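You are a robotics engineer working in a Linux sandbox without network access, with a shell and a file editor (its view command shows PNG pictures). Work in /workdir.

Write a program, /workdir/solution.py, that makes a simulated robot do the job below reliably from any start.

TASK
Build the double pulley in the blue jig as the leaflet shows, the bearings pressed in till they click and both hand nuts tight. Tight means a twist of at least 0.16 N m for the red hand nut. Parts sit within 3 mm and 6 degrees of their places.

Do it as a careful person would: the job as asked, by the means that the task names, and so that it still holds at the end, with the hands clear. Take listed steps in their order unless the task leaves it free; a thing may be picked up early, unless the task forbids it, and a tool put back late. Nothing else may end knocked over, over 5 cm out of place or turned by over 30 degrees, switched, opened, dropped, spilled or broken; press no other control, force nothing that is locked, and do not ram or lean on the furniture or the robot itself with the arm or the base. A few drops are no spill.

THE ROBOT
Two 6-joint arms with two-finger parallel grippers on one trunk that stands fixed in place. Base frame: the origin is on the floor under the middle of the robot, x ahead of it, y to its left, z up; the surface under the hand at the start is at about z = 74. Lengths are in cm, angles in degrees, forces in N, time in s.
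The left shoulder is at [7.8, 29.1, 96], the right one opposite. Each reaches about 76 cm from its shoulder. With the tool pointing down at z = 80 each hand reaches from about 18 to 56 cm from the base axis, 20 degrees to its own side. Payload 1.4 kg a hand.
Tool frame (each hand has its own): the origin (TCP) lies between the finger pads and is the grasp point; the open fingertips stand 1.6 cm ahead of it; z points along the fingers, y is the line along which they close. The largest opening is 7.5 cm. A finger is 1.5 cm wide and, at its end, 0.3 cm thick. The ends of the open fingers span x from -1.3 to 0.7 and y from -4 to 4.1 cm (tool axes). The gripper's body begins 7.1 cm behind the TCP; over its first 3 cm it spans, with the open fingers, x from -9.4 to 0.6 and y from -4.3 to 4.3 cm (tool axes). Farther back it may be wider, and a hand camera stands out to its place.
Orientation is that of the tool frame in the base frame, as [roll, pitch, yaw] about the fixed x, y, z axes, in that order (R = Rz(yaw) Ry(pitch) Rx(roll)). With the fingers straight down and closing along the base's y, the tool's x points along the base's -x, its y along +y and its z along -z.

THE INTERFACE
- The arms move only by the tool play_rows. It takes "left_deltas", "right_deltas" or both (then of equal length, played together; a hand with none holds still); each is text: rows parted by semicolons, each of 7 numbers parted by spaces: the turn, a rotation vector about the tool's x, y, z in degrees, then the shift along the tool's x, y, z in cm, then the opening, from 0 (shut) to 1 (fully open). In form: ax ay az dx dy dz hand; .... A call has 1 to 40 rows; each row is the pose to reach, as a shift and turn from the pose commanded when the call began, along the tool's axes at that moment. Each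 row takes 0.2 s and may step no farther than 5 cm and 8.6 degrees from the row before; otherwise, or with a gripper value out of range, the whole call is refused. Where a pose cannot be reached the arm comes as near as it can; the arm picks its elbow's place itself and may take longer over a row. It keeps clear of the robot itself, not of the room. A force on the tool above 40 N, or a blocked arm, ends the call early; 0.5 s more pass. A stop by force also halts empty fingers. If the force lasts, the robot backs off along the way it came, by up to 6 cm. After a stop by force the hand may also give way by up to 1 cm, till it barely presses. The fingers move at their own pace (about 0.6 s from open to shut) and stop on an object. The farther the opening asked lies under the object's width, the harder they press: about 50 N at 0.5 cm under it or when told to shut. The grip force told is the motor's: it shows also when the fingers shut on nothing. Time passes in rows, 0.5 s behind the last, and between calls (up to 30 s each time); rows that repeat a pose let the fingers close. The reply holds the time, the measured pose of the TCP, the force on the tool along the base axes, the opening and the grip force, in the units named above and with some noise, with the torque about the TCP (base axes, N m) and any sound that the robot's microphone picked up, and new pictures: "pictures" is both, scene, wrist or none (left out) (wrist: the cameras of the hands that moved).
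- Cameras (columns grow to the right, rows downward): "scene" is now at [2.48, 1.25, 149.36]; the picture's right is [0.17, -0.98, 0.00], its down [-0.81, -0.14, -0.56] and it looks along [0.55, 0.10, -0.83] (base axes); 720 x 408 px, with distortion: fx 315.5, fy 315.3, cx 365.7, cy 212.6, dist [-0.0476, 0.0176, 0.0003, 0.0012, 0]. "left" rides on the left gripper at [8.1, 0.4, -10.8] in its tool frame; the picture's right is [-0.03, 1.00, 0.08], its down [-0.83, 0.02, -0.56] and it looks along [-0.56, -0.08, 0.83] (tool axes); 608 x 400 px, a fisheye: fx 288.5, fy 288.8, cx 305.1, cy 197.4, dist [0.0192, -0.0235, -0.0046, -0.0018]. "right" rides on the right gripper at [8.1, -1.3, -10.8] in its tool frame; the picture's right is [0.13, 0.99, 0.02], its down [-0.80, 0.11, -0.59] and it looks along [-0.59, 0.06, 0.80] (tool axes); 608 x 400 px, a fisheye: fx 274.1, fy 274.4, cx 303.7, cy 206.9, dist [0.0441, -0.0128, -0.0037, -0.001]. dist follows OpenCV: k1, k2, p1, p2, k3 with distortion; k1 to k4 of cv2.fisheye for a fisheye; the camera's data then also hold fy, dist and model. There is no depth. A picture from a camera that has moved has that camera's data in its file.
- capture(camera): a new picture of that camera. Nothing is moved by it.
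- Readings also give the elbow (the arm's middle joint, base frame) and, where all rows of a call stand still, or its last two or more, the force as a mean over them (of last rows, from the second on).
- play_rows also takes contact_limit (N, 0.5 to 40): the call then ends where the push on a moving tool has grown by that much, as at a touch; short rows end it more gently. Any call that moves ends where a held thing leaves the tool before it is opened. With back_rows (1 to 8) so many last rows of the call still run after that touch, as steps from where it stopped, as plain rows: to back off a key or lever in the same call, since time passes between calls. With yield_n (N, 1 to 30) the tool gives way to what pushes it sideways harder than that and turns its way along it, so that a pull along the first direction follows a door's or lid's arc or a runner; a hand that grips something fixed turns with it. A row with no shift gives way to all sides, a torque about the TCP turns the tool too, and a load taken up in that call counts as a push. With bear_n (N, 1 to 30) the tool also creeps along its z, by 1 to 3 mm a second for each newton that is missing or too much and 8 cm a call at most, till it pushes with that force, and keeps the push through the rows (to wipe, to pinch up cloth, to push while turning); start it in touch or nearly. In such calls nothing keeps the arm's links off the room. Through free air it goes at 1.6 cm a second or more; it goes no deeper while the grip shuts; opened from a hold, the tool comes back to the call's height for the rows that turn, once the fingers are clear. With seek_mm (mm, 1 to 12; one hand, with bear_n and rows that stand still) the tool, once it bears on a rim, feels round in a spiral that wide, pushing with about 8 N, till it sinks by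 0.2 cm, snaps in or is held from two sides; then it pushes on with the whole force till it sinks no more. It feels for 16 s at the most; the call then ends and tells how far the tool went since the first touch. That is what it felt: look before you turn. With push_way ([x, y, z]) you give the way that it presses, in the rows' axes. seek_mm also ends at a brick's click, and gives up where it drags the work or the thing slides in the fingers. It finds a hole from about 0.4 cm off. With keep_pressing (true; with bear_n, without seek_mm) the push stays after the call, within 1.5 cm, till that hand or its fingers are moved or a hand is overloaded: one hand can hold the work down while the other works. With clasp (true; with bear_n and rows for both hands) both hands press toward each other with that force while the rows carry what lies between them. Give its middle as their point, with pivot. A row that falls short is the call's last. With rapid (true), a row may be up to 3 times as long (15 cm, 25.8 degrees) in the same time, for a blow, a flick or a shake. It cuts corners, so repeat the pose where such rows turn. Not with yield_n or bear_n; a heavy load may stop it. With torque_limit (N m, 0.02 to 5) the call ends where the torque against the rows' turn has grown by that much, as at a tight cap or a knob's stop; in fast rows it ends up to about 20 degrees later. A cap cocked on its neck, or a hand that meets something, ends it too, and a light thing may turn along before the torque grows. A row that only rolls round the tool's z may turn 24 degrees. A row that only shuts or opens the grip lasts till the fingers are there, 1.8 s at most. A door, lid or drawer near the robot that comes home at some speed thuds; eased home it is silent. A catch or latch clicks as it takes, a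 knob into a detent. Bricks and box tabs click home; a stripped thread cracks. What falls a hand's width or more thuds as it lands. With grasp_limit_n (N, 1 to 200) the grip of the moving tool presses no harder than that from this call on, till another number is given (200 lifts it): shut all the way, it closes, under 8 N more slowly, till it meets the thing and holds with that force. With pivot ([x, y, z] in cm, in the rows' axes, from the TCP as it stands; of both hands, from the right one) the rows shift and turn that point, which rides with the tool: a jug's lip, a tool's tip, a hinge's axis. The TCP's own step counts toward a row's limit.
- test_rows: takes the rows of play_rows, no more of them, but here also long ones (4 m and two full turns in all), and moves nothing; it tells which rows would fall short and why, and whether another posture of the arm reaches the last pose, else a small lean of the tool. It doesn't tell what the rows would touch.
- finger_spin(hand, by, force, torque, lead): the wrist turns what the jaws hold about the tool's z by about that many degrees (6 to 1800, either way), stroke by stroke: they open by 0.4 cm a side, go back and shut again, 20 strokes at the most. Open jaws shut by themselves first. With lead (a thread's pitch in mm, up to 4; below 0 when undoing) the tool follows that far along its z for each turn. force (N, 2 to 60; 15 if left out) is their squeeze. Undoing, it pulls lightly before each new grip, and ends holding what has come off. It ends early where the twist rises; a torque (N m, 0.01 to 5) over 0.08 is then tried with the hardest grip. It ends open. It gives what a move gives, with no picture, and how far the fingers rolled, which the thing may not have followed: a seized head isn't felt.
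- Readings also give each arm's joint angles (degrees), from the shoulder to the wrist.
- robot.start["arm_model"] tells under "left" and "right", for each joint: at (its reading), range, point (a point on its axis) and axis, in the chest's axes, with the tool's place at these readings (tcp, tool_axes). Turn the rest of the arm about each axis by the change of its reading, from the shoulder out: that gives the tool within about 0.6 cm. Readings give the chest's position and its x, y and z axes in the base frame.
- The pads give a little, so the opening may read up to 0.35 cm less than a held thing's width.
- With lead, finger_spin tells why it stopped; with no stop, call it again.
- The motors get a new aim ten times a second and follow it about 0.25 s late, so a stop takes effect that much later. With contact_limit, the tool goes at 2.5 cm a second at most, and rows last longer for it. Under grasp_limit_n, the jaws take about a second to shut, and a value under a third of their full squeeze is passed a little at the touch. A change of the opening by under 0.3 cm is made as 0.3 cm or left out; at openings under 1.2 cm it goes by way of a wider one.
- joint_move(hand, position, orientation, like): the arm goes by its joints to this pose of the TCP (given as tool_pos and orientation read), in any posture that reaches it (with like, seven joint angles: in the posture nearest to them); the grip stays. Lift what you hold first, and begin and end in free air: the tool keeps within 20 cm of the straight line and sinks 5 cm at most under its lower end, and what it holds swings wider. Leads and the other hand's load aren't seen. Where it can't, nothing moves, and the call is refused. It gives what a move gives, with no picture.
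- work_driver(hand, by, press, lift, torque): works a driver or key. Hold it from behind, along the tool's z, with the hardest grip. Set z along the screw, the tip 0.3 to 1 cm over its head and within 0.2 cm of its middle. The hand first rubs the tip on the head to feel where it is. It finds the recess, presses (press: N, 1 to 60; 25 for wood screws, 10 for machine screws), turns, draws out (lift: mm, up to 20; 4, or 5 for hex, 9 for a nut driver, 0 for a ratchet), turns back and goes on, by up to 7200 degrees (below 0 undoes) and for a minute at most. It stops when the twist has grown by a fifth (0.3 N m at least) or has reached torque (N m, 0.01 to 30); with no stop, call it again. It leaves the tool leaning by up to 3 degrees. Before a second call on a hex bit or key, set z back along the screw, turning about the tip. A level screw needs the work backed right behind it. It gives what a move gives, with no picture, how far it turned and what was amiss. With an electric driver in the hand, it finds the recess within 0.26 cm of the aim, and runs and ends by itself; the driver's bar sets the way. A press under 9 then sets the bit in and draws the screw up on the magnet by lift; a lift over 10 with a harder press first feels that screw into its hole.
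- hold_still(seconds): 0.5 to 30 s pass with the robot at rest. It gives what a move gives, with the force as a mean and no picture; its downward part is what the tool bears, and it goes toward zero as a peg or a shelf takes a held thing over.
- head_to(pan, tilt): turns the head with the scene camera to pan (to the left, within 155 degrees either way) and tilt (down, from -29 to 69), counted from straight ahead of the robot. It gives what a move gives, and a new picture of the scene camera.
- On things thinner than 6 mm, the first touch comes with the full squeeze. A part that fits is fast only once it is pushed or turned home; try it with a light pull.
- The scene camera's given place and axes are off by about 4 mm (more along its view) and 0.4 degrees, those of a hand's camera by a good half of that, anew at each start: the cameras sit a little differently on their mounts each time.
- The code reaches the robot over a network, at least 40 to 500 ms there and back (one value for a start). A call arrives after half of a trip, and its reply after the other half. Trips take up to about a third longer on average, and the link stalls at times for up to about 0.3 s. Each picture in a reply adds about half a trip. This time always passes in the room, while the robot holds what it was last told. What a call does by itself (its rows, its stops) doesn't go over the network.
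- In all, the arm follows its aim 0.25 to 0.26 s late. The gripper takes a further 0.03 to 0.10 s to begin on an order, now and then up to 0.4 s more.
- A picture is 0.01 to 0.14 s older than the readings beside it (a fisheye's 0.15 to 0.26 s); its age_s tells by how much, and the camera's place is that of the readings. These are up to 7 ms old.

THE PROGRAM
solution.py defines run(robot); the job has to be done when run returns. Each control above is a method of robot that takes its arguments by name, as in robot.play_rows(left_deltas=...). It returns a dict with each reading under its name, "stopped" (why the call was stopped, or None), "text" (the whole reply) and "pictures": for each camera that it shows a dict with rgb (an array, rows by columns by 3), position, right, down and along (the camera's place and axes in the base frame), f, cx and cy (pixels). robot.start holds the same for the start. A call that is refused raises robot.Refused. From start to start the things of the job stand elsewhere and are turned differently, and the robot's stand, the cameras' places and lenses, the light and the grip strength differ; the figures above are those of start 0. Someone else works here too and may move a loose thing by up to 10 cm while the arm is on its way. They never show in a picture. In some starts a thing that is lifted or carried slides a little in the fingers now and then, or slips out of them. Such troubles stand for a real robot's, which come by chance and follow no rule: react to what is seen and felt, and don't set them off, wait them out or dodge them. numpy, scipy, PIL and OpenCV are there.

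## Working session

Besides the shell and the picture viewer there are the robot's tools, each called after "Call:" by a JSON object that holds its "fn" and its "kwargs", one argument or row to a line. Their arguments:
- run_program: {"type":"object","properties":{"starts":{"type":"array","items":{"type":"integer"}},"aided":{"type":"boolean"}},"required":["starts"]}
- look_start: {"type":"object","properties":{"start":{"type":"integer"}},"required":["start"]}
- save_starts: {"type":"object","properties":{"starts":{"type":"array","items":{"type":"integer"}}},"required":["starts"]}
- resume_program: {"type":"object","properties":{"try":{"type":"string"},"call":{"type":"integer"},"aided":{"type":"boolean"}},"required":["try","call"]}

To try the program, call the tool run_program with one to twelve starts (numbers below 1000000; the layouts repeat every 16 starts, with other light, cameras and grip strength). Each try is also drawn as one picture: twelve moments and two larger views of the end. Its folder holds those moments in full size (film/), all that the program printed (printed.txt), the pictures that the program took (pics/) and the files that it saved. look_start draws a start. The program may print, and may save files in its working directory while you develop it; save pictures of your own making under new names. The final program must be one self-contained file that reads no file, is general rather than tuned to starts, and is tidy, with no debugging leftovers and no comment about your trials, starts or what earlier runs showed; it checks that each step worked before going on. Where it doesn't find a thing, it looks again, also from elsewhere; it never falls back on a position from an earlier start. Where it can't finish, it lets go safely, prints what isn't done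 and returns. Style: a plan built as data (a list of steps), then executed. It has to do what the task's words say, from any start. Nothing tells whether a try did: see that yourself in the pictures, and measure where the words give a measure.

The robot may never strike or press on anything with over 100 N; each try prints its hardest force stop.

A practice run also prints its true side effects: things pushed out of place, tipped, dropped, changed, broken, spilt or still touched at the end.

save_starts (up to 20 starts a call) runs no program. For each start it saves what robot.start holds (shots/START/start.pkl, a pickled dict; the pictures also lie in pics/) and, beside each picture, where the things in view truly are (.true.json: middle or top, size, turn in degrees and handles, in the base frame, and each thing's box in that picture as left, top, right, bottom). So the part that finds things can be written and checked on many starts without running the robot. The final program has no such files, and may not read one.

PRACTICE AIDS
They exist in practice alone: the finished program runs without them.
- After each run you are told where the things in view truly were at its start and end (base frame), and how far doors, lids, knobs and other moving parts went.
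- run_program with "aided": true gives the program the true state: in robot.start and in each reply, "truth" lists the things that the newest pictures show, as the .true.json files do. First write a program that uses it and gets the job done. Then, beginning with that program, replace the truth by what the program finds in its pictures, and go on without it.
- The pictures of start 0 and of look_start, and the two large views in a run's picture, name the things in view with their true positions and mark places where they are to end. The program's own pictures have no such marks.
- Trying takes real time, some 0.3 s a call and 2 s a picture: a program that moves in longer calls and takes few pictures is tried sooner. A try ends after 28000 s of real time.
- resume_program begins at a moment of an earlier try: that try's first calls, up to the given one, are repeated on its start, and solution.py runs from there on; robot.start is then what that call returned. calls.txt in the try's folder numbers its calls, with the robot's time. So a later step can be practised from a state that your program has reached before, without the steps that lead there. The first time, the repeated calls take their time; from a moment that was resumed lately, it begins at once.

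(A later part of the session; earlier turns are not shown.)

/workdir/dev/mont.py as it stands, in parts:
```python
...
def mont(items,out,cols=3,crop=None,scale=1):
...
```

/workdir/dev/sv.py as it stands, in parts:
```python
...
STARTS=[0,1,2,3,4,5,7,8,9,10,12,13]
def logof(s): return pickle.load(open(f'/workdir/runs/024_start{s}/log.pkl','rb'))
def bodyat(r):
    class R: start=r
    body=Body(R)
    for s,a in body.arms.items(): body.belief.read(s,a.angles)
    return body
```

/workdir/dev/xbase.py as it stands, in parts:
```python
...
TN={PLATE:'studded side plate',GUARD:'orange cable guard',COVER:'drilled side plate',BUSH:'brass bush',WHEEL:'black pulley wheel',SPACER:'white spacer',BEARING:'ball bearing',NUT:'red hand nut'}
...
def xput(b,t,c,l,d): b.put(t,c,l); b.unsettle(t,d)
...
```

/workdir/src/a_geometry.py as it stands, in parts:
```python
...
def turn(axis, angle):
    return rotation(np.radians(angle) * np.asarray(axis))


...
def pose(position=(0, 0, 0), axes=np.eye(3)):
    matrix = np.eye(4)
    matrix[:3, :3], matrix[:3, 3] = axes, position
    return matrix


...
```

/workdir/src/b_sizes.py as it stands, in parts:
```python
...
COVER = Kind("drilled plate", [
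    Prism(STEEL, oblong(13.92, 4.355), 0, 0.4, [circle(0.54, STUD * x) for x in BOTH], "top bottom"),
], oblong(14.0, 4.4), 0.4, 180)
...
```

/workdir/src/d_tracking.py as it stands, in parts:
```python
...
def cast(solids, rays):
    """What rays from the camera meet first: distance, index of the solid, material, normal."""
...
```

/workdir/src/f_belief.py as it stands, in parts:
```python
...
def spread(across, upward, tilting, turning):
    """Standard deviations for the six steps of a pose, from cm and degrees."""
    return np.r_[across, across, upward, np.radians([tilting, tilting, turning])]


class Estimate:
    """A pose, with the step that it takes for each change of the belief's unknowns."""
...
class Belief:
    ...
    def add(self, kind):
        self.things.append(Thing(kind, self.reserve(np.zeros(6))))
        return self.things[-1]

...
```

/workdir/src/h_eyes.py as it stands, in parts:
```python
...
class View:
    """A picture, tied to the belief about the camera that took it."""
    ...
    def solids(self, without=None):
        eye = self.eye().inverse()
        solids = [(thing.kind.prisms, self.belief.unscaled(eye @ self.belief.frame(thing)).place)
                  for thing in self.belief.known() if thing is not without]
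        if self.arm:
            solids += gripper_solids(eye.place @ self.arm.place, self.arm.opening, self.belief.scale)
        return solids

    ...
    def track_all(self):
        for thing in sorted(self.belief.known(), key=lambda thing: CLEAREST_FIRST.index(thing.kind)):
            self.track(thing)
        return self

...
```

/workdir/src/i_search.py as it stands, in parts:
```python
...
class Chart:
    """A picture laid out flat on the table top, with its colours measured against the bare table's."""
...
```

```bash
cd /workdir && cat src/f_belief.py src/g_robot.py
```

```text
# --------------------------------------------------------------------------------------
# The belief: one Kalman filter over where the things are and how the robot misreads itself.
# --------------------------------------------------------------------------------------

UNKNOWNS = 150
JOINT_OFFSETS = np.radians([0.6, 1.0, 1.0, 3.5, 1.8, 1.8])
# What a move changes at random: the six joints' play, and how much of the base's shift has faded.
PLAY = np.r_[np.radians([0.17, 0.06, 0.08, 0.15, 0.2, 0.2]), 0.1]
PLAY_JOINT, PLAY_TRAVEL = [0, 1, 2, 3, 4, 5, 2], np.array([0.3, 5, 5, 5, 1, 1, 20])


def spread(across, upward, tilting, turning):
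    """Standard deviations for the six steps of a pose, from cm and degrees."""
    return np.r_[across, across, upward, np.radians([tilting, tilting, turning])]


class Estimate:
    """A pose, with the step that it takes for each change of the belief's unknowns."""

    def __init__(self, place, slope=None):
        self.place = place
        self.slope = np.zeros((6, UNKNOWNS)) if slope is None else slope

    def __matmul__(self, other):
        axes = self.place[:3, :3]
        slope = self.slope + np.vstack([axes @ other.slope[:3], axes @ other.slope[3:]])
        slope[:3] += np.cross(self.slope[3:].T, axes @ other.place[:3, 3]).T
        return Estimate(self.place @ other.place, slope)

    def inverse(self):
        back = Estimate(inverse(self.place))
        return Estimate(back.place, -(back @ self @ back).slope)


@dataclass(eq=False)
class Thing:
    """A part. Its pose is kept relative to what carries it: the table (None), a hand or a thing."""
    kind: Kind
    unknowns: slice
    local: np.ndarray = None
    carrier: object = None


class Belief:
    def __init__(self):
        self.mean, self.covariance = np.zeros(UNKNOWNS), np.zeros((UNKNOWNS, UNKNOWNS))
        self.used, self.things, self.angles = 0, [], {}
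        self.size, self.level = self.reserve([0.03]).start, self.reserve([0.8]).start
        self.mean[[self.size, self.level]] = 0.96, 74.0
        self.mounts = {"scene": self.reserve(spread(0.4, 0.6, 0.4, 0.4))}
        self.bases, self.offsets, self.plays, self.sags = {}, {}, {}, {}
        for side in SHOULDERS:
            self.mounts[side] = self.reserve(spread(0.15, 0.25, 0.25, 0.25))
            self.bases[side] = self.reserve(spread(0.6, 0.6, 0.3, 0.0))
            self.offsets[side], self.plays[side] = self.reserve(JOINT_OFFSETS), self.reserve(PLAY)
            self.sags[side] = self.reserve(np.radians([0.5, 0.5, 1.0, 1.0]))
            self.centre_readings(side)

    def reserve(self, deviations):
        block = slice(self.used, self.used + len(deviations))
        self.used = block.stop
        self.loosen(block, deviations)
        return block

    def loosen(self, block, deviations):
        self.covariance[block, block] += np.diag(np.square(deviations))

    def derive(self, block, slope):
        """Let a block of unknowns follow from the others as the slope says."""
        self.covariance[block] = slope @ self.covariance
        self.covariance[:, block] = self.covariance @ slope.T

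    def centre_readings(self, side):
        """The joints' offsets turn a hand far more than they shift it, so the arm's base makes up for them."""
        self.angles[side] = joint_angles(side, pose(SHOULDERS[side] + [30, 0, -12], FINGERS_DOWN))
        shift = slice(self.bases[side].start, self.bases[side].start + 3)
        slope = np.eye(UNKNOWNS)[shift]
        slope[:, self.offsets[side]] = -0.9 * self.frame(side).slope[:3, self.offsets[side]]
        self.derive(shift, slope)

    def learn(self, rows, values):
        """Take in that rows @ (change of the unknowns) = values, to a noise of one."""
        shared = self.covariance @ rows.T
        gain = np.linalg.solve(rows @ shared + np.eye(len(rows)), shared.T).T
        self.mean = self.mean + gain @ values
        reduced = self.covariance - gain @ shared.T
        self.covariance = (reduced + reduced.T) / 2

    @property
    def scale(self):
        return self.mean[self.size]

    @property
    def table(self):
        return self.mean[self.level]

    def adjusted(self, place, block):
        return Estimate(nudged(place, self.mean[block]), np.eye(6, UNKNOWNS, block.start))

    def scaled(self, place):
        """A pose given in the parts' nominal lengths."""
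        estimate = Estimate(pose(place[:3, 3] * self.scale, place[:3, :3]))
        estimate.slope[:3, self.size] = place[:3, 3]
        return estimate

    def unscaled(self, estimate):
        position, slope = estimate.place[:3, 3] / self.scale, estimate.slope.copy()
        slope[:3, self.size] -= position
        slope[:3] /= self.scale
        return Estimate(pose(position, estimate.place[:3, :3]), slope)

    def read(self, side, angles):
        """Take a new reading of an arm. A joint that has moved may lie anywhere in its play again."""
        travel, block = np.abs(angles - self.angles[side]), self.plays[side]
        kept = np.exp(-travel[PLAY_JOINT] / PLAY_TRAVEL - travel.max() / 20)
        self.derive(block, kept[:, None] * np.eye(len(PLAY), UNKNOWNS, block.start))
        self.loosen(block, PLAY * np.sqrt(1 - kept ** 2))
        self.mean[block] *= kept
        self.angles[side] = angles

    def misreading(self, side, angles):
        """How the true joint angles differ from read ones, as a slope against the unknowns."""
        slope = np.eye(6, UNKNOWNS, self.offsets[side].start) + np.eye(6, UNKNOWNS, self.plays[side].start)
        slope[1:5, self.sags[side]] = np.diag(np.sin(np.radians([*np.cumsum(angles[1:4]), angles[4]])))
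        return slope

    def shift_share(self, side, angles):
        """The readings are shifted as if the arm's base were, but less so when the elbow is nearly straight.
        This is the share of the shift that is left; over 1 all of it is."""
        swing, shoulder, elbow = np.radians(np.moveaxis(angles, -1, 0)[:3])
        bend = elbow - np.radians(JOINT_RANGES[2, 0])
        lean = shoulder + bend / 2
        outward = np.stack([np.cos(swing) * np.sin(lean), np.sin(swing) * np.sin(lean), np.cos(lean)], axis=-1)
        stretch = outward @ self.mean[self.bases[side]][:3]
        return np.maximum(3.7 * np.sin(bend / 2 - 0.08 * np.sign(stretch)), 0) / (np.abs(stretch) + 1e-6)

    def hand(self, side):
        misreading = self.misreading(side, self.angles[side])
        angles = self.angles[side] + np.degrees(misreading @ self.mean)
        frames, share = link_frames(side, angles), self.shift_share(side, angles)
        base, fade = self.adjusted(np.eye(4), self.bases[side]), self.plays[side].stop - 1
        fading = np.clip(2.5 - 2 * share, 0, 2) * base.place[:3, 3]
        base.place[:3, 3] = SHOULDERS[side] + min(share, 1) * base.place[:3, 3] + fading * self.mean[fade]
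        base.slope[:3] *= min(share, 1)
        base.slope[:3, fade] = fading
        return base @ Estimate(shifted(frames[-1], -SHOULDERS[side]), joint_slopes(frames) @ misreading)

    def angles_for(self, side, tools):
        """The joint readings at which the tool is truly at one or many poses."""
        shift, lean = self.mean[self.bases[side]].reshape(2, 3)
        tools = pose(SHOULDERS[side], rotation(-lean)) @ pose(-SHOULDERS[side]) @ tools
        angles, positions = joint_angles(side, tools), tools[..., :3, 3].copy()
        for _ in range(4):
            share = self.shift_share(side, angles)
            share = np.minimum(share, 1) + np.clip(2.5 - 2 * share, 0, 2) * self.mean[self.plays[side]][-1]
            tools[..., :3, 3] = positions - np.multiply.outer(share, shift)
            angles = joint_angles(side, tools)
        angles -= np.degrees(self.mean[self.offsets[side]] + self.mean[self.plays[side]][:6])
        sagging = np.sin(np.radians(np.concatenate([np.cumsum(angles[..., 1:4], axis=-1), angles[..., 4:5]], axis=-1)))
        angles[..., 1:5] -= sagging * np.degrees(self.mean[self.sags[side]])
        return angles

    def frame(self, what):
        """The true pose of the table top (None), of a hand or of a thing."""
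        if what is None:
            table = Estimate(pose(self.table * Z))
            table.slope[2, self.level] = 1
            return table
        if what in SHOULDERS:
            return self.hand(what)
        return self.frame(what.carrier) @ self.adjusted(what.local, what.unknowns)

    def place(self, what):
        return self.frame(what).place

    def relative(self, what, to):
        return self.frame(to).inverse() @ self.frame(what)

    def doubt(self, estimate):
        return estimate.slope @ self.covariance @ estimate.slope.T

    def add(self, kind):
        self.things.append(Thing(kind, self.reserve(np.zeros(6))))
        return self.things[-1]

    def known(self):
        return [thing for thing in self.things if thing.local is not None]

    def put(self, thing, carrier, local):
        self.derive(thing.unknowns, local.slope)
        self.mean[thing.unknowns] = 0
        thing.carrier, thing.local = carrier, local.place

    def hand_over(self, thing, carrier):
        self.put(thing, carrier, self.relative(thing, carrier))

    def unsettle(self, thing, deviations, about=None):
        """Allow that a thing has stirred by so much, in the axes and about the origin of a pose."""
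        place = self.place(thing)
        about = pose(place[:3, 3]) if about is None else about
        stirred = (Estimate(inverse(self.place(thing.carrier)) @ about) @ Estimate(np.eye(4), np.eye(6, UNKNOWNS))
                   @ Estimate(inverse(about) @ place))
        root = stirred.slope[:, :6] * deviations
        self.covariance[thing.unknowns, thing.unknowns] += root @ root.T


# --------------------------------------------------------------------------------------
# Moving the arms. Goals are true poses; the belief turns them into what the motors read.
# --------------------------------------------------------------------------------------

FULL_OPENING = 7.5
FRICTION_LAG = np.array([0.26, 0.5, 0.4, 0.33, 0.2, 0.29])
STIFFNESS = np.radians([8000, 8000, 8000, 1000, 1000, 1000])  # N cm for a degree
BACKLASH = np.array([0.17, 0, 0, 0, 0.1, 0.1])


class Setback(Exception):
    """A step went wrong and has to be tried afresh."""


class Body:
    """The robot, its latest readings and the belief that they feed."""

    def __init__(self, robot):
        self.robot, self.belief, self.reply = robot, Belief(), robot.start
        self.arms = {side: Arm(self, side) for side in SHOULDERS}

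    def call(self, control, **arguments):
        try:
            self.reply = getattr(self.robot, control)(**arguments)
        except self.robot.Refused as refusal:
            raise Setback(f"the robot refused {control}: {refusal}") from refusal
        for side, arm in self.arms.items():
            self.belief.read(side, arm.angles)
        return self.reply


class Arm:
    def __init__(self, body, side):
        self.body, self.belief, self.side = body, body.belief, side
        self.command, self.gap = self.reading, FULL_OPENING
        self.weight, self.weight_at = 0.0, np.zeros(3)

    def sensed(self, name):
        return np.asarray(self.body.reply[f"{self.side}_{name}"], float)

    @property
    def reading(self):
        return pose(self.sensed("tool_pos"), Rotation.from_euler("xyz", self.sensed("orientation"), True).as_matrix())

    @property
    def angles(self):
        return joint_angles(self.side, self.reading)

    @property
    def opening(self):
        return float(self.sensed("opening"))

    @property
    def place(self):
        return self.belief.place(self.side)

    def play(self, commands, gaps=None, **options):
        """Send poses as the motors read them, one a row. Returns why it stopped, or None."""
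        gaps = np.broadcast_to(self.gap if gaps is None else gaps, len(commands))
        for first in range(0, len(commands), 40):
            rows = []
            for command, self.gap in zip(commands[first:first + 40], gaps[first:first + 40]):
                step = inverse(self.command) @ command
                rows.append([*np.degrees(rotation_vector(step[:3, :3])), *step[:3, 3], np.clip(self.gap / FULL_OPENING, 0, 1)])
            text = "; ".join(" ".join(f"{value:.4f}" for value in row) for row in rows)
            stopped = self.body.call("play_rows", **{f"{self.side}_deltas": text}, **options)["stopped"]
            self.command = self.reading if stopped else command
            if stopped:
                return stopped
        return None

    def strain(self, angles, force, point):
        """How far the soft joints must be told to go on for a point on the tool to exert a force."""
        return force @ joint_slopes(link_frames(self.side, angles), point)[:3] / STIFFNESS

    def play_angles(self, path, gaps=None, **options):
        path = [angles + self.strain(angles, self.weight * Z, self.weight_at) for angles in path]
        path = np.clip(path, *JOINT_RANGES.T)
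        return self.play([link_frames(self.side, angles)[-1] for angles in path], gaps, **options)

    def grip(self, gap, **options):
        self.play([self.command] * 2, gap, **options)

    def swing(self, goals, gap=None):
        """Move briskly by the joints through true poses."""
        path = [self.angles]
        for goal in goals:
            start, end = path[-1], self.belief.angles_for(self.side, goal)
            tools = [link_frames(self.side, angles)[-1] for angles in np.linspace(start, end, 7)]
            steps = np.array([difference(*pair) for pair in itertools.pairwise(tools)]).reshape(-1, 2, 3)
            count = int(6 * (np.linalg.norm(steps, axis=2) / [2.2, np.radians(5.0)]).max()) + 2
            path += [start + (end - start) * share for share in eased(count)]
        if self.play_angles(path[1:] + path[-1:], gap):
            raise Setback(f"the {self.side} arm met something on its way")

    def glide(self, goal, gap=None, stride=0.5, **options):
        """Move on a straight line to a true pose, leading each joint by its friction."""
        start, step = self.place, difference(goal, self.place)
        count = int(max(np.linalg.norm(step[:3]) / stride, np.degrees(np.linalg.norm(step[3:])) / 4)) + 3
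        path = self.belief.angles_for(self.side, np.array([nudged(start, step * share) for share in [0, *eased(count)]]))
        way = np.tanh(np.diff(path, axis=0) / np.diff([0, *eased(count)])[:, None] / 0.08)
        return self.play_angles([*(path[1:] + FRICTION_LAG * way), path[-1] + FRICTION_LAG * way[-1], path[-1]], gap, **options)

    def rub(self, centre, point, push, radius, twist=0.0, turns=4):
        """Bear down lightly on a point of the tool and circle round a true pose, outward and back."""
        shares = np.linspace(0, 1, 8 * turns + 1)
        sizes, phases = np.interp(shares, [0, 0.7, 1], [0, 1, 0]), 2 * np.pi * turns * shares
        steps = np.zeros((len(shares), 6))
        steps[:, [0, 1, 5]] = np.c_[radius * np.cos(phases), radius * np.sin(phases), np.radians(twist) * np.sin(0.62 * phases)]
        tools = [nudged(centre @ pose(point), size * step) @ pose(-point) for size, step in zip(sizes, steps)]
        path = self.belief.angles_for(self.side, np.array(tools))
        leads = (FRICTION_LAG + BACKLASH) * np.tanh(np.diff(path, axis=0) / 0.05)
        pressed = self.strain(path[0], -push * Z, point)
        return self.play_angles([*(path[1:] + leads + pressed), path[-1] + pressed])

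    def park(self):
        outward = np.sign(SHOULDERS[self.side][1])
        self.swing([pose([22, 55 * outward, 98], tool_axes(55 * outward, 0))])


def eased(count):
    """Shares of a way, from just after 0 up to 1, that start and end gently."""
    return (1 - np.cos(np.linspace(0, np.pi, count + 1)[1:])) / 2
```

```bash
cd /workdir && cat src/h_eyes.py src/i_search.py dev/xbase.py dev/sv.py dev/t7.py dev/load.py dev/xb.sh
```

```text
# --------------------------------------------------------------------------------------
# Looking: every picture refines the belief by the known things in it.
# --------------------------------------------------------------------------------------

CLEAREST_FIRST = [NUT, WHEEL, GUARD, JIG, BUSH, BEARING, SPACER, PLATE, COVER]


class View:
    """A picture, tied to the belief about the camera that took it."""

    def __init__(self, body, camera, data):
        self.belief, self.camera, self.picture = body.belief, camera, Picture(data)
        self.arm = body.arms.get(camera)
        self.mount = inverse(self.arm.reading) @ self.picture.reported if self.arm else self.picture.reported
        self.seen = {}

    def eye(self):
        mounted = Estimate(self.mount) @ self.belief.adjusted(np.eye(4), self.belief.mounts[self.camera])
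        return self.belief.frame(self.camera) @ mounted if self.arm else mounted

    def local(self, estimate):
        return self.belief.unscaled(self.eye().inverse() @ estimate)

    def solids(self, without=None):
        eye = self.eye().inverse()
        solids = [(thing.kind.prisms, self.belief.unscaled(eye @ self.belief.frame(thing)).place)
                  for thing in self.belief.known() if thing is not without]
        if self.arm:
            solids += gripper_solids(eye.place @ self.arm.place, self.arm.opening, self.belief.scale)
        return solids

    def accept(self, sighting, expected):
        self.belief.learn(sighting.rows @ expected.slope,
                          sighting.values - sighting.rows @ difference(expected.place, sighting.place))

    def track(self, thing):
        """Look for a thing where it should be, and learn from it if it is there."""
        expected = self.local(self.belief.frame(thing))
        sighting = sight(self.picture, thing.kind.prisms, expected.place, self.belief.doubt(expected), self.solids(thing))
        self.seen[thing] = sighting
        if self.shows(thing):
            self.accept(sighting, expected)

    def shows(self, thing):
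        sighting = self.seen.get(thing)
        return sighting is not None and sighting.quality > 0.45 and sighting.surprise < 4.5

    def track_all(self):
        for thing in sorted(self.belief.known(), key=lambda thing: CLEAREST_FIRST.index(thing.kind)):
            self.track(thing)
        return self

    def track_fingers(self):
        """Learn how the camera sits on the gripper from where the fingertips show."""
        (fronts, place), _ = gripper_solids(np.eye(4), self.arm.opening, 1.0)
        tips = [Prism(BLACK, front.starts[front.starts[:, 1] > -2], 0.6, 0.65, shows="top") for front in fronts[1:]]
        expected = self.eye().inverse() @ self.belief.frame(self.camera) @ Estimate(place)
        sighting = sight(self.picture, tips, expected.place, self.belief.doubt(expected), [])
        if sighting and sighting.quality > 0.3 and sighting.surprise < 4.5:
            self.accept(sighting, expected)
        return sighting


def look(body, camera):
    return View(body, camera, body.robot.capture(camera=camera)["pictures"][camera]).track_all()


# --------------------------------------------------------------------------------------
# Searching a picture for things whose place is not known.
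# --------------------------------------------------------------------------------------

CELL = 0.25
GROUND = np.stack(np.meshgrid(np.arange(14, 96, CELL), np.arange(-85, 75, CELL), 0, indexing="ij"), axis=-1)[:, :, 0]


def blurred(image, width):
    return cv2.GaussianBlur(np.asarray(image, np.float32), (0, 0), width / CELL)


def ramp(values, zero, one):
    return np.clip((values - zero) / (one - zero), 0, 1)


class Chart:
    """A picture laid out flat on the table top, with its colours measured against the bare table's."""

    def __init__(self, view):
        self.view, self.belief, self.eye = view, view.belief, view.eye().place
        points = apply(inverse(self.eye), GROUND + self.belief.table * Z)
        pixels, self.rays = view.picture.project(points), unit(points).reshape(-1, 3)
        self.shown = view.picture.contains(pixels) & (points[..., 2] > 0) & (unit(points) @ self.eye[2, :3] < -0.35)
        self.hide(view.solids())
        colours = np.log(view.picture.colours(pixels) + 15)
        changes = np.linalg.norm(np.gradient(blurred(colours, 0.3), axis=(0, 1)), axis=(0, 3))
        middle = self.shown & (np.abs(GROUND[..., :2] - [46, 0]) < [20, 55]).all(axis=-1)
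        even = self.shown & (changes < 3.5 * np.percentile(np.r_[changes[middle], 0], 30))
        _, patches = cv2.connectedComponents(cv2.erode(even.astype(np.uint8), None), connectivity=4)
        self.bare = (patches == 1 + np.bincount(patches[middle], minlength=2)[1:].argmax())
        weights = blurred(self.bare, 3.0)[..., None] + 1e-6
        red, green, blue = np.moveaxis(colours - blurred(colours * self.bare[..., None], 3.0) / weights, -1, 0)
        self.light, self.red, self.yellow = (red + green + blue) / 3, red - green, green - blue

    def hide(self, solids):
        covered = (cast(solids, self.rays)[1] >= 0).reshape(self.shown.shape)
        self.shown &= blurred(covered, 0.25) < 0.1

# ---- dev scaffolding ----
import pickle,time,copy
np.set_printoptions(linewidth=200,formatter={'float':lambda v:f'{v:5.2f}'})
KINDS=[PLATE,GUARD,COVER,BUSH,WHEEL,SPACER,BUSH,WHEEL,SPACER,BEARING,NUT,BEARING,NUT]
TN={PLATE:'studded side plate',GUARD:'orange cable guard',COVER:'drilled side plate',BUSH:'brass bush',WHEEL:'black pulley wheel',SPACER:'white spacer',BEARING:'ball bearing',NUT:'red hand nut'}
class Rec:
    def __init__(s,robot): s.r=robot; s.start=robot.start; s.Refused=robot.Refused; s.log=[]; s.truth=robot.start.get('truth',[]); s.n=0
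    def __getattr__(s,name):
        def f(**kw):
            r=getattr(s.r,name)(**kw); s.log.append((name,kw,r)); s.n+=1
            if r.get('pictures') and 'truth' in r: s.truth=r['truth']
            extra=[l for l in r['text'].split('\n') if not l.startswith(('left_','right_','left joints','right joints','clock','chest','head pan','taken','played'))]
            if extra or r.get('stopped'): print('   >>',s.n,name,r.get('stopped'),extra)
            return r
        return f
WT={PLATE:2.7,GUARD:.25,COVER:1.9,BUSH:.35,WHEEL:.7,SPACER:.03,BEARING:.25,NUT:.15}
PINCH=np.array([-.1,0,1.0])
def hold_pose(xy,low,yaw,pitch,roll=0):
    R=turn(Z,yaw)@turn(X,roll)@tool_axes(0,pitch); drop=-((np.array([[.65,0,1.62],[-.5,0,1.62]])-PINCH)@R[2]).min()
    return pose(np.r_[xy,low+drop]-R@PINCH,R)
def tr(body,th):
    P=body.belief.place(th); c=apply(P,[0,0,th.kind.height/2*body.belief.scale])
    ts=[t for t in body.robot.truth if t['name']==TN.get(th.kind)]
    if not ts: return f'{th.kind.name} {c} no truth'
    t=min(ts,key=lambda t:np.linalg.norm(c-t['centre']))
    return f"{th.kind.name} {c} y{heading(P[:3,0]):.1f} t{tilt(P):.1f} true {t['centre']} y{t['yaw']:.0f} t{t['tilt']}"
def see(body,arm,tag,*ths):
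    v=look(body,arm.side)
    print(body.robot.n,tag,'F',arm.sensed('wrist_force'),'op',arm.opening,arm.sensed('grasp_force'),*[f"| {tr(body,t)} "+(f"q{v.seen[t].quality:.2f}/{v.seen[t].surprise:.1f}" if v.seen.get(t) else 'unseen') for t in ths]); return v
def save(body,name='state.pkl'):
    b=body.belief; ix={t:i for i,t in enumerate(b.things)}
    pickle.dump(dict(n=body.robot.n,mean=b.mean,cov=b.covariance,angles=b.angles,things=[(t.kind.name,t.local,ix.get(t.carrier,t.carrier)) for t in b.things],arms={s:(a.command,a.gap,a.weight,a.weight_at) for s,a in body.arms.items()}),open(name,'wb')); print('saved',name,'at call',body.robot.n)
def restore(body,d):
    b=body.belief; K={k.name:k for k in KINDS+[JIG]}
    for n,l,c in d['things']: b.add(K[n])
    for t,(n,l,c) in zip(b.things,d['things']): t.local=l; t.carrier=b.things[c] if isinstance(c,int) else c
    b.angles=d['angles']
    if len(d['mean'])==160:
        ix=[i for i in range(b.used) if i not in [p.stop-1 for p in b.plays.values()]]; n=len(ix); b.mean[ix]=d['mean'][:n]; b.covariance[np.ix_(ix,ix)]=d['cov'][:n,:n]
    else: b.mean,b.covariance=d['mean'],d['cov']
    for s,a in body.arms.items(): a.command,a.gap,a.weight,a.weight_at=d['arms'][s]
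def init(body,jigp):
    b=body.belief
    for a in body.arms.values(): a.park()
    r=body.call('head_to',pan=0,tilt=58)
    for k,t in zip(KINDS,r['truth']): xput(b,b.add(k),None,Estimate(pose([*t['centre'][:2],1.15 if k is COVER else 0],turn(Z,t['yaw']))),spread(.1,.1 if k is COVER else 0,0,2))
    jig=b.add(JIG); xput(b,jig,None,Estimate(pose([*jigp[:2],0],turn(Z,jigp[2]))),spread(.5,0,0,2))
    b.mean[b.level]=r['truth'][0]['foot_top_z'][0]; b.covariance[b.level,b.level]=.04**2
    View(body,'scene',r['pictures']['scene']).track_all()
    for s in SHOULDERS:
        v=View(body,s,body.robot.capture(camera=s)['pictures'][s]); f=v.track_fingers(); print('fingers',f and f.quality)
def xpick(body,arm,th,grasp,gap,up=4,force=None):
    b=body.belief
    arm.swing([shifted(grasp(),Z*(up+5))],gap); see(body,arm,'over',th)
    arm.glide(shifted(grasp(),Z*up),stride=1); see(body,arm,'near',th)
    for i in range(3):
        arm.glide(grasp()); see(body,arm,'down',th); e=difference(arm.place,grasp()); print('   err',e[:3],np.degrees(e[3:]))
        if np.abs(e[:3]).max()<.15: break
    arm.grip(0,**({'grasp_limit_n':force} if force else {})); b.unsettle(th,spread(.15,0.01,.5,3)); see(body,arm,'shut',th)
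    b.hand_over(th,arm.side); stir(body,arm,th)
    arm.weight=WT[th.kind]*b.scale**3; arm.weight_at=apply(b.relative(th,arm.side).place,[0,0,1.])
    g=shifted(arm.place,Z*5); q=b.angles_for(arm.side,g); arm.glide(g,stride=1); print('   lift err',arm.angles-q,'per N',arm.strain(q,Z,arm.weight_at)); see(body,arm,'lifted',th)
    print('   in hand',b.relative(th,arm.side).place[:3,3])
def xput(b,t,c,l,d): b.put(t,c,l); b.unsettle(t,d)
def stir(body,arm,th,k=1): body.belief.unsettle(th,k*np.r_[.015,.01,.015,np.radians([.4,1,.4])],arm.place@pose(PINCH))
def down(arm): return [float(v) for v in -arm.place[2,:3]]
def carry(body,arm,th,goal): return goal@inverse(body.belief.relative(th,arm.side).place)
def run(robot):
    robot=Rec(robot); body=Body(robot)
    try: experiment(body)
    finally: pickle.dump(robot.log,open('log.pkl','wb')); pickle.dump(robot.start,open('start.pkl','wb'))
def rel(b,th,goal): return difference(b.place(th),goal())
def xenter(body,arm,th,goal,mouth,under,twist=0):
    b=body.belief; G=lambda z:carry(body,arm,th,shifted(goal(),Z*(z+mouth)))
    for attempt in range(4):
        arm.glide(G(.6)); 
        for u in under: b.unsettle(u,spread(.04,0,0,.3))
        see(body,arm,' hover',th); print('     ',rel(b,th,goal)[:3]-Z*mouth,np.degrees(rel(b,th,goal)[3:]))
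        arm.glide(G(-.4),stride=.15); see(body,arm,' landed',th); print('     ',rel(b,th,goal)[:3]-Z*mouth)
        if rel(b,th,goal)[2]-mouth<-.22: return True
        arm.rub(G(0),arm.weight_at,1.5,.5,twist); see(body,arm,' rubbed',th); print('     ',rel(b,th,goal)[:3]-Z*mouth)
        if rel(b,th,goal)[2]-mouth<-.22: return True
    raise Exception('not entered')
def xplace(body,arm,th,base,local,mouths,gap,under,twist=0):
    b=body.belief; goal=lambda:b.place(base)@b.scaled(local).place
    top=shifted(carry(body,arm,th,goal()),Z*(mouths[0]+2.5))
    up=arm.place.copy(); up[2,3]=max(top[2,3],86); over=top.copy(); over[2,3]=up[2,3]
    arm.swing([up,over,top]); stir(body,arm,th); see(body,arm,'above',th,base)
    for m in mouths: xenter(body,arm,th,goal,m*b.scale,under,twist)
    arm.glide(carry(body,arm,th,goal()),stride=.3); see(body,arm,'down',th); print('     ',rel(b,th,goal)[:3])
    b.hand_over(th,base); arm.weight=0; arm.play_angles([arm.angles]*2,gap); b.unsettle(th,spread(.08,.15,1,1)); see(body,arm,'released',th); print('     ',rel(b,th,goal)[:3])
    g=arm.place.copy(); g[2,3]=86; arm.glide(g,stride=1); see(body,arm,'left',th,base); print('     ',rel(b,th,goal)[:3])
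def xround(body,arm,th,plate,x,z,mouths,low,yaw0,yaw1,gap,under,pitch=18,up=2.5):
    b=body.belief
    xpick(body,arm,th,lambda:pose(b.place(th)[:3,3])@hold_pose([0,0],low,yaw0,pitch),gap,up=up)
    a=heading(b.place(th)[:3,0])+yaw1-yaw0-heading(b.place(plate)[:3,0])
    xplace(body,arm,th,plate,pose([x,0,z],turn(Z,a)),[m-z for m in mouths],gap,under)
TIP=np.array([.65,0,1.62])
def xpress(body,arm,th,plate,x,yaw,pitch):
    b=body.belief; R=tool_axes(yaw,pitch)
    G=lambda z:pose(apply(b.place(th),Z*b.scale)+Z*z-R@(TIP-[.15,0,0]),R)
    top=G(0); top[2,3]=86
    arm.swing([top],2.5); see(body,arm,'p-over',th)
    arm.glide(G(.7),stride=.7); see(body,arm,'p-near',th)
    arm.glide(G(0),1.4,stride=.15); see(body,arm,'p-on',th); print(difference(arm.place,G(0))[:3])
    q=arm.angles; last=0
    for f in (4,8,12,16,20,24,28):
        st=arm.play_angles([q+arm.strain(q,-Z*k,TIP) for k in np.linspace(last,f,4)[1:]]); last=f
        see(body,arm,f'push {f}',th); print('     ',difference(arm.place,G(0))[:3],arm.angles-q,b.relative(th,plate).place[:3,3]/b.scale)
        if st or 'click' in body.reply['text']: print(body.reply['text']); break
    arm.play_angles([q+arm.strain(q,-Z*k,TIP) for k in np.linspace(0 if st else last,0,8)[1:]]); see(body,arm,'eased',th)
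    arm.glide(top,2.5,stride=1); see(body,arm,'p-left',th); print(b.relative(th,plate).place[:3,3]/b.scale)
from load import load; import pickle,copy,glob,time; g=load(); exec(open('/workdir/dev/xbase.py').read().split('def run(')[0],g); globals().update(g)
from mont import mont
STARTS=[0,1,2,3,4,5,7,8,9,10,12,13]
def logof(s): return pickle.load(open(f'/workdir/runs/024_start{s}/log.pkl','rb'))
def bodyat(r):
    class R: start=r
    body=Body(R)
    for s,a in body.arms.items(): body.belief.read(s,a.angles)
    return body
from sv import *
ims=[]; st={}
for s in STARTS:
    L=logof(s); r=L[2][2]; body=bodyat(r); b=body.belief; t0=time.time()
    b.mean[b.level]=r['truth'][0]['foot_top_z'][0]
    v=View(body,'scene',r['pictures']['scene']); c=Chart(v)
    for k,t in zip(KINDS,r['truth']): xput(b,b.add(k),None,Estimate(pose([*t['centre'][:2],1.15 if k is COVER else 0],turn(Z,t['yaw']))),spread(.1,.1 if k is COVER else 0,0,2))
    v.track_all(); own=cast(v.solids(),c.rays)[1].reshape(c.shown.shape)
    for i,k in enumerate(KINDS): m=own==i; st.setdefault(k.name,[]).append([*np.percentile(c.light[m],[20,50,80]),*np.percentile(c.red[m],[20,50,80]),*np.percentile(c.yellow[m],[20,50,80]),v.seen[b.things[i]].quality if v.seen[b.things[i]] else 0])
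    im=np.clip(128+np.dstack([c.light+2*c.red,c.light,c.light-2*c.yellow])*200,0,255).astype(np.uint8); im[~c.bare]=im[~c.bare]*.8; im[~c.shown]=0; ims.append((str(s),im[::-1,::-1]))
for k,a in st.items(): print(k.ljust(14),np.min(a,0),'\n'+' '*14,np.median(a,0),'\n'+' '*14,np.max(a,0))
mont(ims,'v0.png',cols=3)
import os; os.environ["OMP_NUM_THREADS"]=os.environ["OPENBLAS_NUM_THREADS"]="1"
import glob,sys,pickle,json
sys.path.insert(0,'/workdir/dev')
def load(pat='[a-z]'):
    g={'__name__':'__main__'}
    for f in sorted(glob.glob(f'/workdir/src/{pat}_*.py')): exec(compile(open(f).read(),f,'exec'),g)
    g['np'].set_printoptions(precision=2,suppress=True,linewidth=190)
    return g
#!/bin/bash
# xb.sh experiment.py [state.pkl]
cd /workdir; cat src/[a-j]_*.py dev/xbase.py > solution.py
if [ -n "$2" ]; then echo "import base64; STATE=pickle.loads(base64.b64decode('$(base64 -w0 $2)'))" >> solution.py; fi
cat $1 >> solution.py
```

```bash
cd /workdir/dev && cat mont.py x4.py x6.py && python - <<'E'
from sv import *
for s in STARTS:
    L=logof(s); r=L[2][2]
    print(s,[t['name'].split()[-1][:4] for t in r['truth']], r['truth'][0].get('foot_top_z'))
print(r['truth'][0]); print([k for k in r if k!='truth'])
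E
```

```text
import pickle,sys,numpy as np,cv2
from PIL import Image
def mont(items,out,cols=3,crop=None,scale=1):
    ims=[]
    for name,im in items:
        if im.shape[1]==608: im=im[::-1,::-1]
        if crop: im=im[crop[1]:crop[3],crop[0]:crop[2]]
        im=cv2.resize(np.ascontiguousarray(im),None,fx=scale,fy=scale,interpolation=cv2.INTER_CUBIC)
        cv2.putText(im,name,(3,14),0,0.5,(255,255,0),1); ims.append(im)
    H=max(i.shape[0] for i in ims);W=max(i.shape[1] for i in ims)
    ims=[np.pad(i,((0,H-i.shape[0]),(0,W-i.shape[1]),(0,0))) for i in ims]
    while len(ims)%cols: ims.append(ims[0]*0)
    Image.fromarray(np.vstack([np.hstack(ims[i:i+cols]) for i in range(0,len(ims),cols)])).save(out)
def experiment(body):
    restore(body,STATE); b=body.belief; arm=body.arms['left']
    plate,guard,cover,bush,wheel,spacer,bush2,wheel2,spacer2,bearing,nut,bearing2,th,jig=b.things
    def about(T,a): c=pose(b.place(th)[:3,3]); return c@pose(axes=turn(Z,a))@inverse(c)@T
    def spin(by,rate,push,**o):
        T=arm.place; n=int(abs(by)/rate)+1
        path=b.angles_for(arm.side,np.array([about(T,by*s) for s in np.linspace(0,1,n+1)[1:]]))
        return arm.play_angles([q+arm.strain(q,-push*Z,arm.weight_at) for q in path],**o)
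    for i in range(30):
        yaw=heading(-arm.place[:3,0]); st=spin(-105-yaw,4,1.5,torque_limit=.2)
        print('M',arm.sensed('moment'),'yaw',round(heading(-arm.place[:3,0])),end=' '); stir(body,arm,th); see(body,arm,'turned',th)
        if st: print(body.reply['text']); break
        b.hand_over(th,plate); arm.weight=0; arm.play_angles([arm.angles]*2,5.5); b.unsettle(th,spread(.03,.03,.5,2))
        if i in (3,6,9,12): body.call('hold_still',seconds=.5); save(body,f'n{i}.pkl')
        spin(144,8,0); look(body,'left')
        k=72*round((39-heading(b.place(th)[:3,0]))/72)
        arm.glide(pose(b.place(th)[:3,3],turn(Z,heading(b.place(th)[:3,0])))@hold_pose([0,0],1.1,k,12)); arm.grip(0); b.unsettle(th,spread(.03,.03,.5,2)); look(body,'left'); b.hand_over(th,arm.side)
    body.call('hold_still',seconds=.5); save(body,'s10.pkl')
def experiment(body):
    for a in body.arms.values(): a.park()
    for pan in (0,-30,25): body.call('head_to',pan=pan,tilt=58)
    for side,s in (('left',1),('right',-1)):
        arm=body.arms[side]
        for az in (20,-10,-40):
            arm.swing([pose(SHOULDERS[side]+turn(Z,az*s)@[30,0,2],tool_axes(az*s,20))],7.5); body.robot.capture(camera=side)
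        arm.park()
0 ['plat', 'guar', 'plat', 'bush', 'whee', 'spac', 'bush', 'whee', 'spac', 'bear', 'nut', 'bear', 'nut'] [74.0, 80.3]
1 ['plat', 'guar', 'plat', 'bush', 'whee', 'spac', 'bush', 'whee', 'spac', 'bear', 'nut', 'bear', 'nut', 'plat'] [73.4, 79.6]
2 ['plat', 'guar', 'plat', 'bush', 'whee', 'spac', 'bush', 'whee', 'spac', 'bear', 'nut', 'bear', 'nut', 'plat', 'plat'] [73.5, 79.9]
3 ['plat', 'guar', 'plat', 'bush', 'whee', 'spac', 'bush', 'whee', 'spac', 'bear', 'nut', 'bear', 'nut', 'plat', 'plat', 'plat'] [74.6, 81.0]
4 ['plat', 'guar', 'plat', 'bush', 'whee', 'spac', 'bush', 'whee', 'spac', 'bear', 'nut', 'bear', 'nut', 'rest'] [74.6, 80.9]
5 ['plat', 'guar', 'plat', 'bush', 'whee', 'spac', 'bush', 'whee', 'spac', 'bear', 'nut', 'bear', 'nut', 'plat', 'plat', 'rest'] [75.0, 81.0]
7 ['plat', 'guar', 'plat', 'bush', 'whee', 'spac', 'bush', 'whee', 'spac', 'bear', 'nut', 'bear', 'nut', 'plat'] [73.3, 79.6]
8 ['plat', 'guar', 'plat', 'bush', 'whee', 'spac', 'bush', 'whee', 'bear', 'nut', 'bear', 'nut', 'plat'] [74.0, 80.0]
9 ['plat', 'guar', 'plat', 'bush', 'whee', 'spac', 'bush', 'whee', 'spac', 'bear', 'nut', 'bear', 'nut', 'plat'] [73.9, 80.3]
10 ['plat', 'guar', 'plat', 'bush', 'whee', 'spac', 'bush', 'whee', 'spac', 'bear', 'nut', 'bear', 'nut', 'rest'] [73.1, 79.4]
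12 ['plat', 'guar', 'plat', 'bush', 'whee', 'spac', 'bush', 'whee', 'spac', 'bear', 'nut', 'bear', 'nut', 'plat', 'plat', 'hold'] [74.0, 80.1]
13 ['plat', 'guar', 'plat', 'bush', 'whee', 'spac', 'bush', 'whee', 'spac', 'bear', 'nut', 'bear', 'nut'] [73.2, 79.6]
{'name': 'studded side plate', 'centre': [61.2, 44.2, 76.4], 'size': [13.9, 4.4, 6.4], 'yaw': 137.0, 'tilt': 0, 'foot_top_z': [73.2, 79.6]}
['stopped', 'text', 'clock', 'left_tool_pos', 'left_orientation', 'left_wrist_force', 'left_moment', 'left_opening', 'left_grasp_force', 'left_joint angles', 'left_elbow', 'right_tool_pos', 'right_orientation', 'right_wrist_force', 'right_moment', 'right_opening', 'right_grasp_force', 'right_joint angles', 'right_elbow', 'chest position', 'chest axes', 'head pan, tilt', 'pictures']
```

View /workdir/start0/pics/000_scene.png

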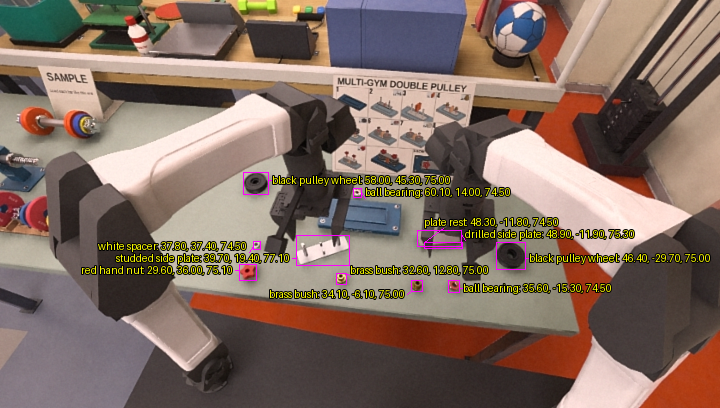

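```bash
cd /workdir/dev && cat >> sv.py <<'E'
KN={v:k for k,v in TN.items()}
def truths(s):
    out=[]
    for c,kw,r in logof(s):
        for t in r.get('truth',[]):
            if t['name'] in KN and not any(np.linalg.norm(np.subtract(t['centre'],u['centre']))<.5 for k,u in out): out.append((KN[t['name']],t))
    return out
E
cat > t7.py <<'E'
from sv import *
ims=[]; st={}
for s in STARTS:
    L=logof(s); r=L[2][2]; body=bodyat(r); b=body.belief; t0=time.time(); T=truths(s)
    b.mean[b.level]=r['truth'][0]['foot_top_z'][0]
    v=View(body,'scene',r['pictures']['scene']); c=Chart(v); print(s,len(T),round(time.time()-t0,2),[(k.name,t['centre']) for k,t in T if t not in r['truth']])
    for k,t in T: xput(b,b.add(k),None,Estimate(pose([*t['centre'][:2],1.15 if k is COVER else 0],turn(Z,t['yaw']))),spread(.1,.1 if k is COVER else 0,0,2))
    v.track_all(); own=cast(v.solids(),c.rays)[1].reshape(c.shown.shape)
    for i,(k,t) in enumerate(T):
        m=own==i
        if m.any(): st.setdefault(k.name,[]).append([*np.percentile(c.light[m],[20,50,80]),*np.percentile(c.red[m],[20,50,80]),*np.percentile(c.yellow[m],[20,50,80]),v.seen[b.things[i]].quality if v.seen[b.things[i]] else 0])
    im=np.clip(128+np.dstack([c.light+2*c.red,c.light,c.light-2*c.yellow])*200,0,255).astype(np.uint8); im[~c.bare]=im[~c.bare]*.8; im[~c.shown]=0; ims.append((str(s),im[::-1,::-1]))
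for k,a in st.items(): print(k.ljust(14),np.min(a,0),'\n'+' '*14,np.median(a,0),'\n'+' '*14,np.max(a,0))
mont(ims,'v0.png',cols=3)
E
python t7.py
```

```text
0 13 0.08 []
1 13 0.06 []
2 13 0.07 []
3 13 0.06 []
4 13 0.06 []
5 13 0.07 []
7 13 0.06 []
8 13 0.06 [('spacer', [58.5, 8.3, 74.5])]
9 13 0.06 []
10 13 0.06 []
12 13 0.06 []
13 13 0.06 []
studded plate  [-0.17 -0.09 -0.02  0.02  0.03  0.04 -0.13 -0.12 -0.09  0.71] 
               [-0.02  0.21  0.27  0.04  0.05  0.06 -0.09 -0.08 -0.06  0.88] 
               [ 0.33  0.53  0.58  0.06  0.07  0.08 -0.06 -0.05 -0.04  0.90]
guard          [-0.94 -0.75 -0.29  0.32  0.44  0.51  0.13  0.19  0.24  0.81] 
               [-0.63 -0.45 -0.16  0.43  0.57  0.65  0.25  0.42  0.56  0.87] 
               [-0.43 -0.15  0.08  0.57  0.70  0.76  0.41  0.58  0.84  0.93]
drilled plate  [-0.39 -0.37 -0.34  0.07  0.08  0.09 -0.08 -0.07 -0.06  0.67] 
               [-0.26 -0.21 -0.16  0.09  0.11  0.12 -0.06 -0.05 -0.03  0.76] 
               [ 0.04  0.09  0.12  0.12  0.14  0.15 -0.00  0.01  0.02  0.84]
bush           [-1.08 -0.84 -0.64  0.05  0.07  0.10  0.12  0.23  0.33  0.70] 
               [-0.71 -0.46 -0.28  0.13  0.20  0.24  0.21  0.36  0.51  0.77] 
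               [-0.29 -0.08  0.16  0.20  0.28  0.34  0.36  0.56  0.83  0.90]
wheel          [-1.23 -1.03 -0.92  0.01  0.04  0.05 -0.16 -0.15 -0.11  0.76] 
               [-0.98 -0.78 -0.70  0.04  0.07  0.08 -0.10 -0.08 -0.05  0.84] 
               [-0.78 -0.49 -0.34  0.07  0.10  0.11 -0.07 -0.05 -0.03  0.91]
spacer         [-0.23 -0.03  0.08 -0.01  0.01  0.02 -0.11 -0.09 -0.07  0.65] 
               [ 0.01  0.16  0.25  0.04  0.05  0.06 -0.05 -0.04 -0.03  0.80] 
               [ 0.22  0.37  0.48  0.07  0.08  0.09  0.00  0.01  0.01  0.87]
bearing        [-0.60 -0.44 -0.32  0.04  0.06  0.09 -0.13 -0.08 -0.05  0.13] 
               [-0.28 -0.00  0.07  0.13  0.21  0.25 -0.06 -0.05 -0.03  0.41] 
               [-0.03  0.26  0.36  0.39  0.61  0.74  0.07  0.14  0.25  0.68]
hand nut       [-0.84 -0.56 -0.47  0.54  0.76  0.84 -0.26 -0.22 -0.14  0.79] 
               [-0.64 -0.38 -0.32  0.69  0.93  1.02 -0.09 -0.07 -0.03  0.83] 
               [-0.44 -0.11  0.04  0.86  1.13  1.23  0.40  0.68  0.82  0.87]
```

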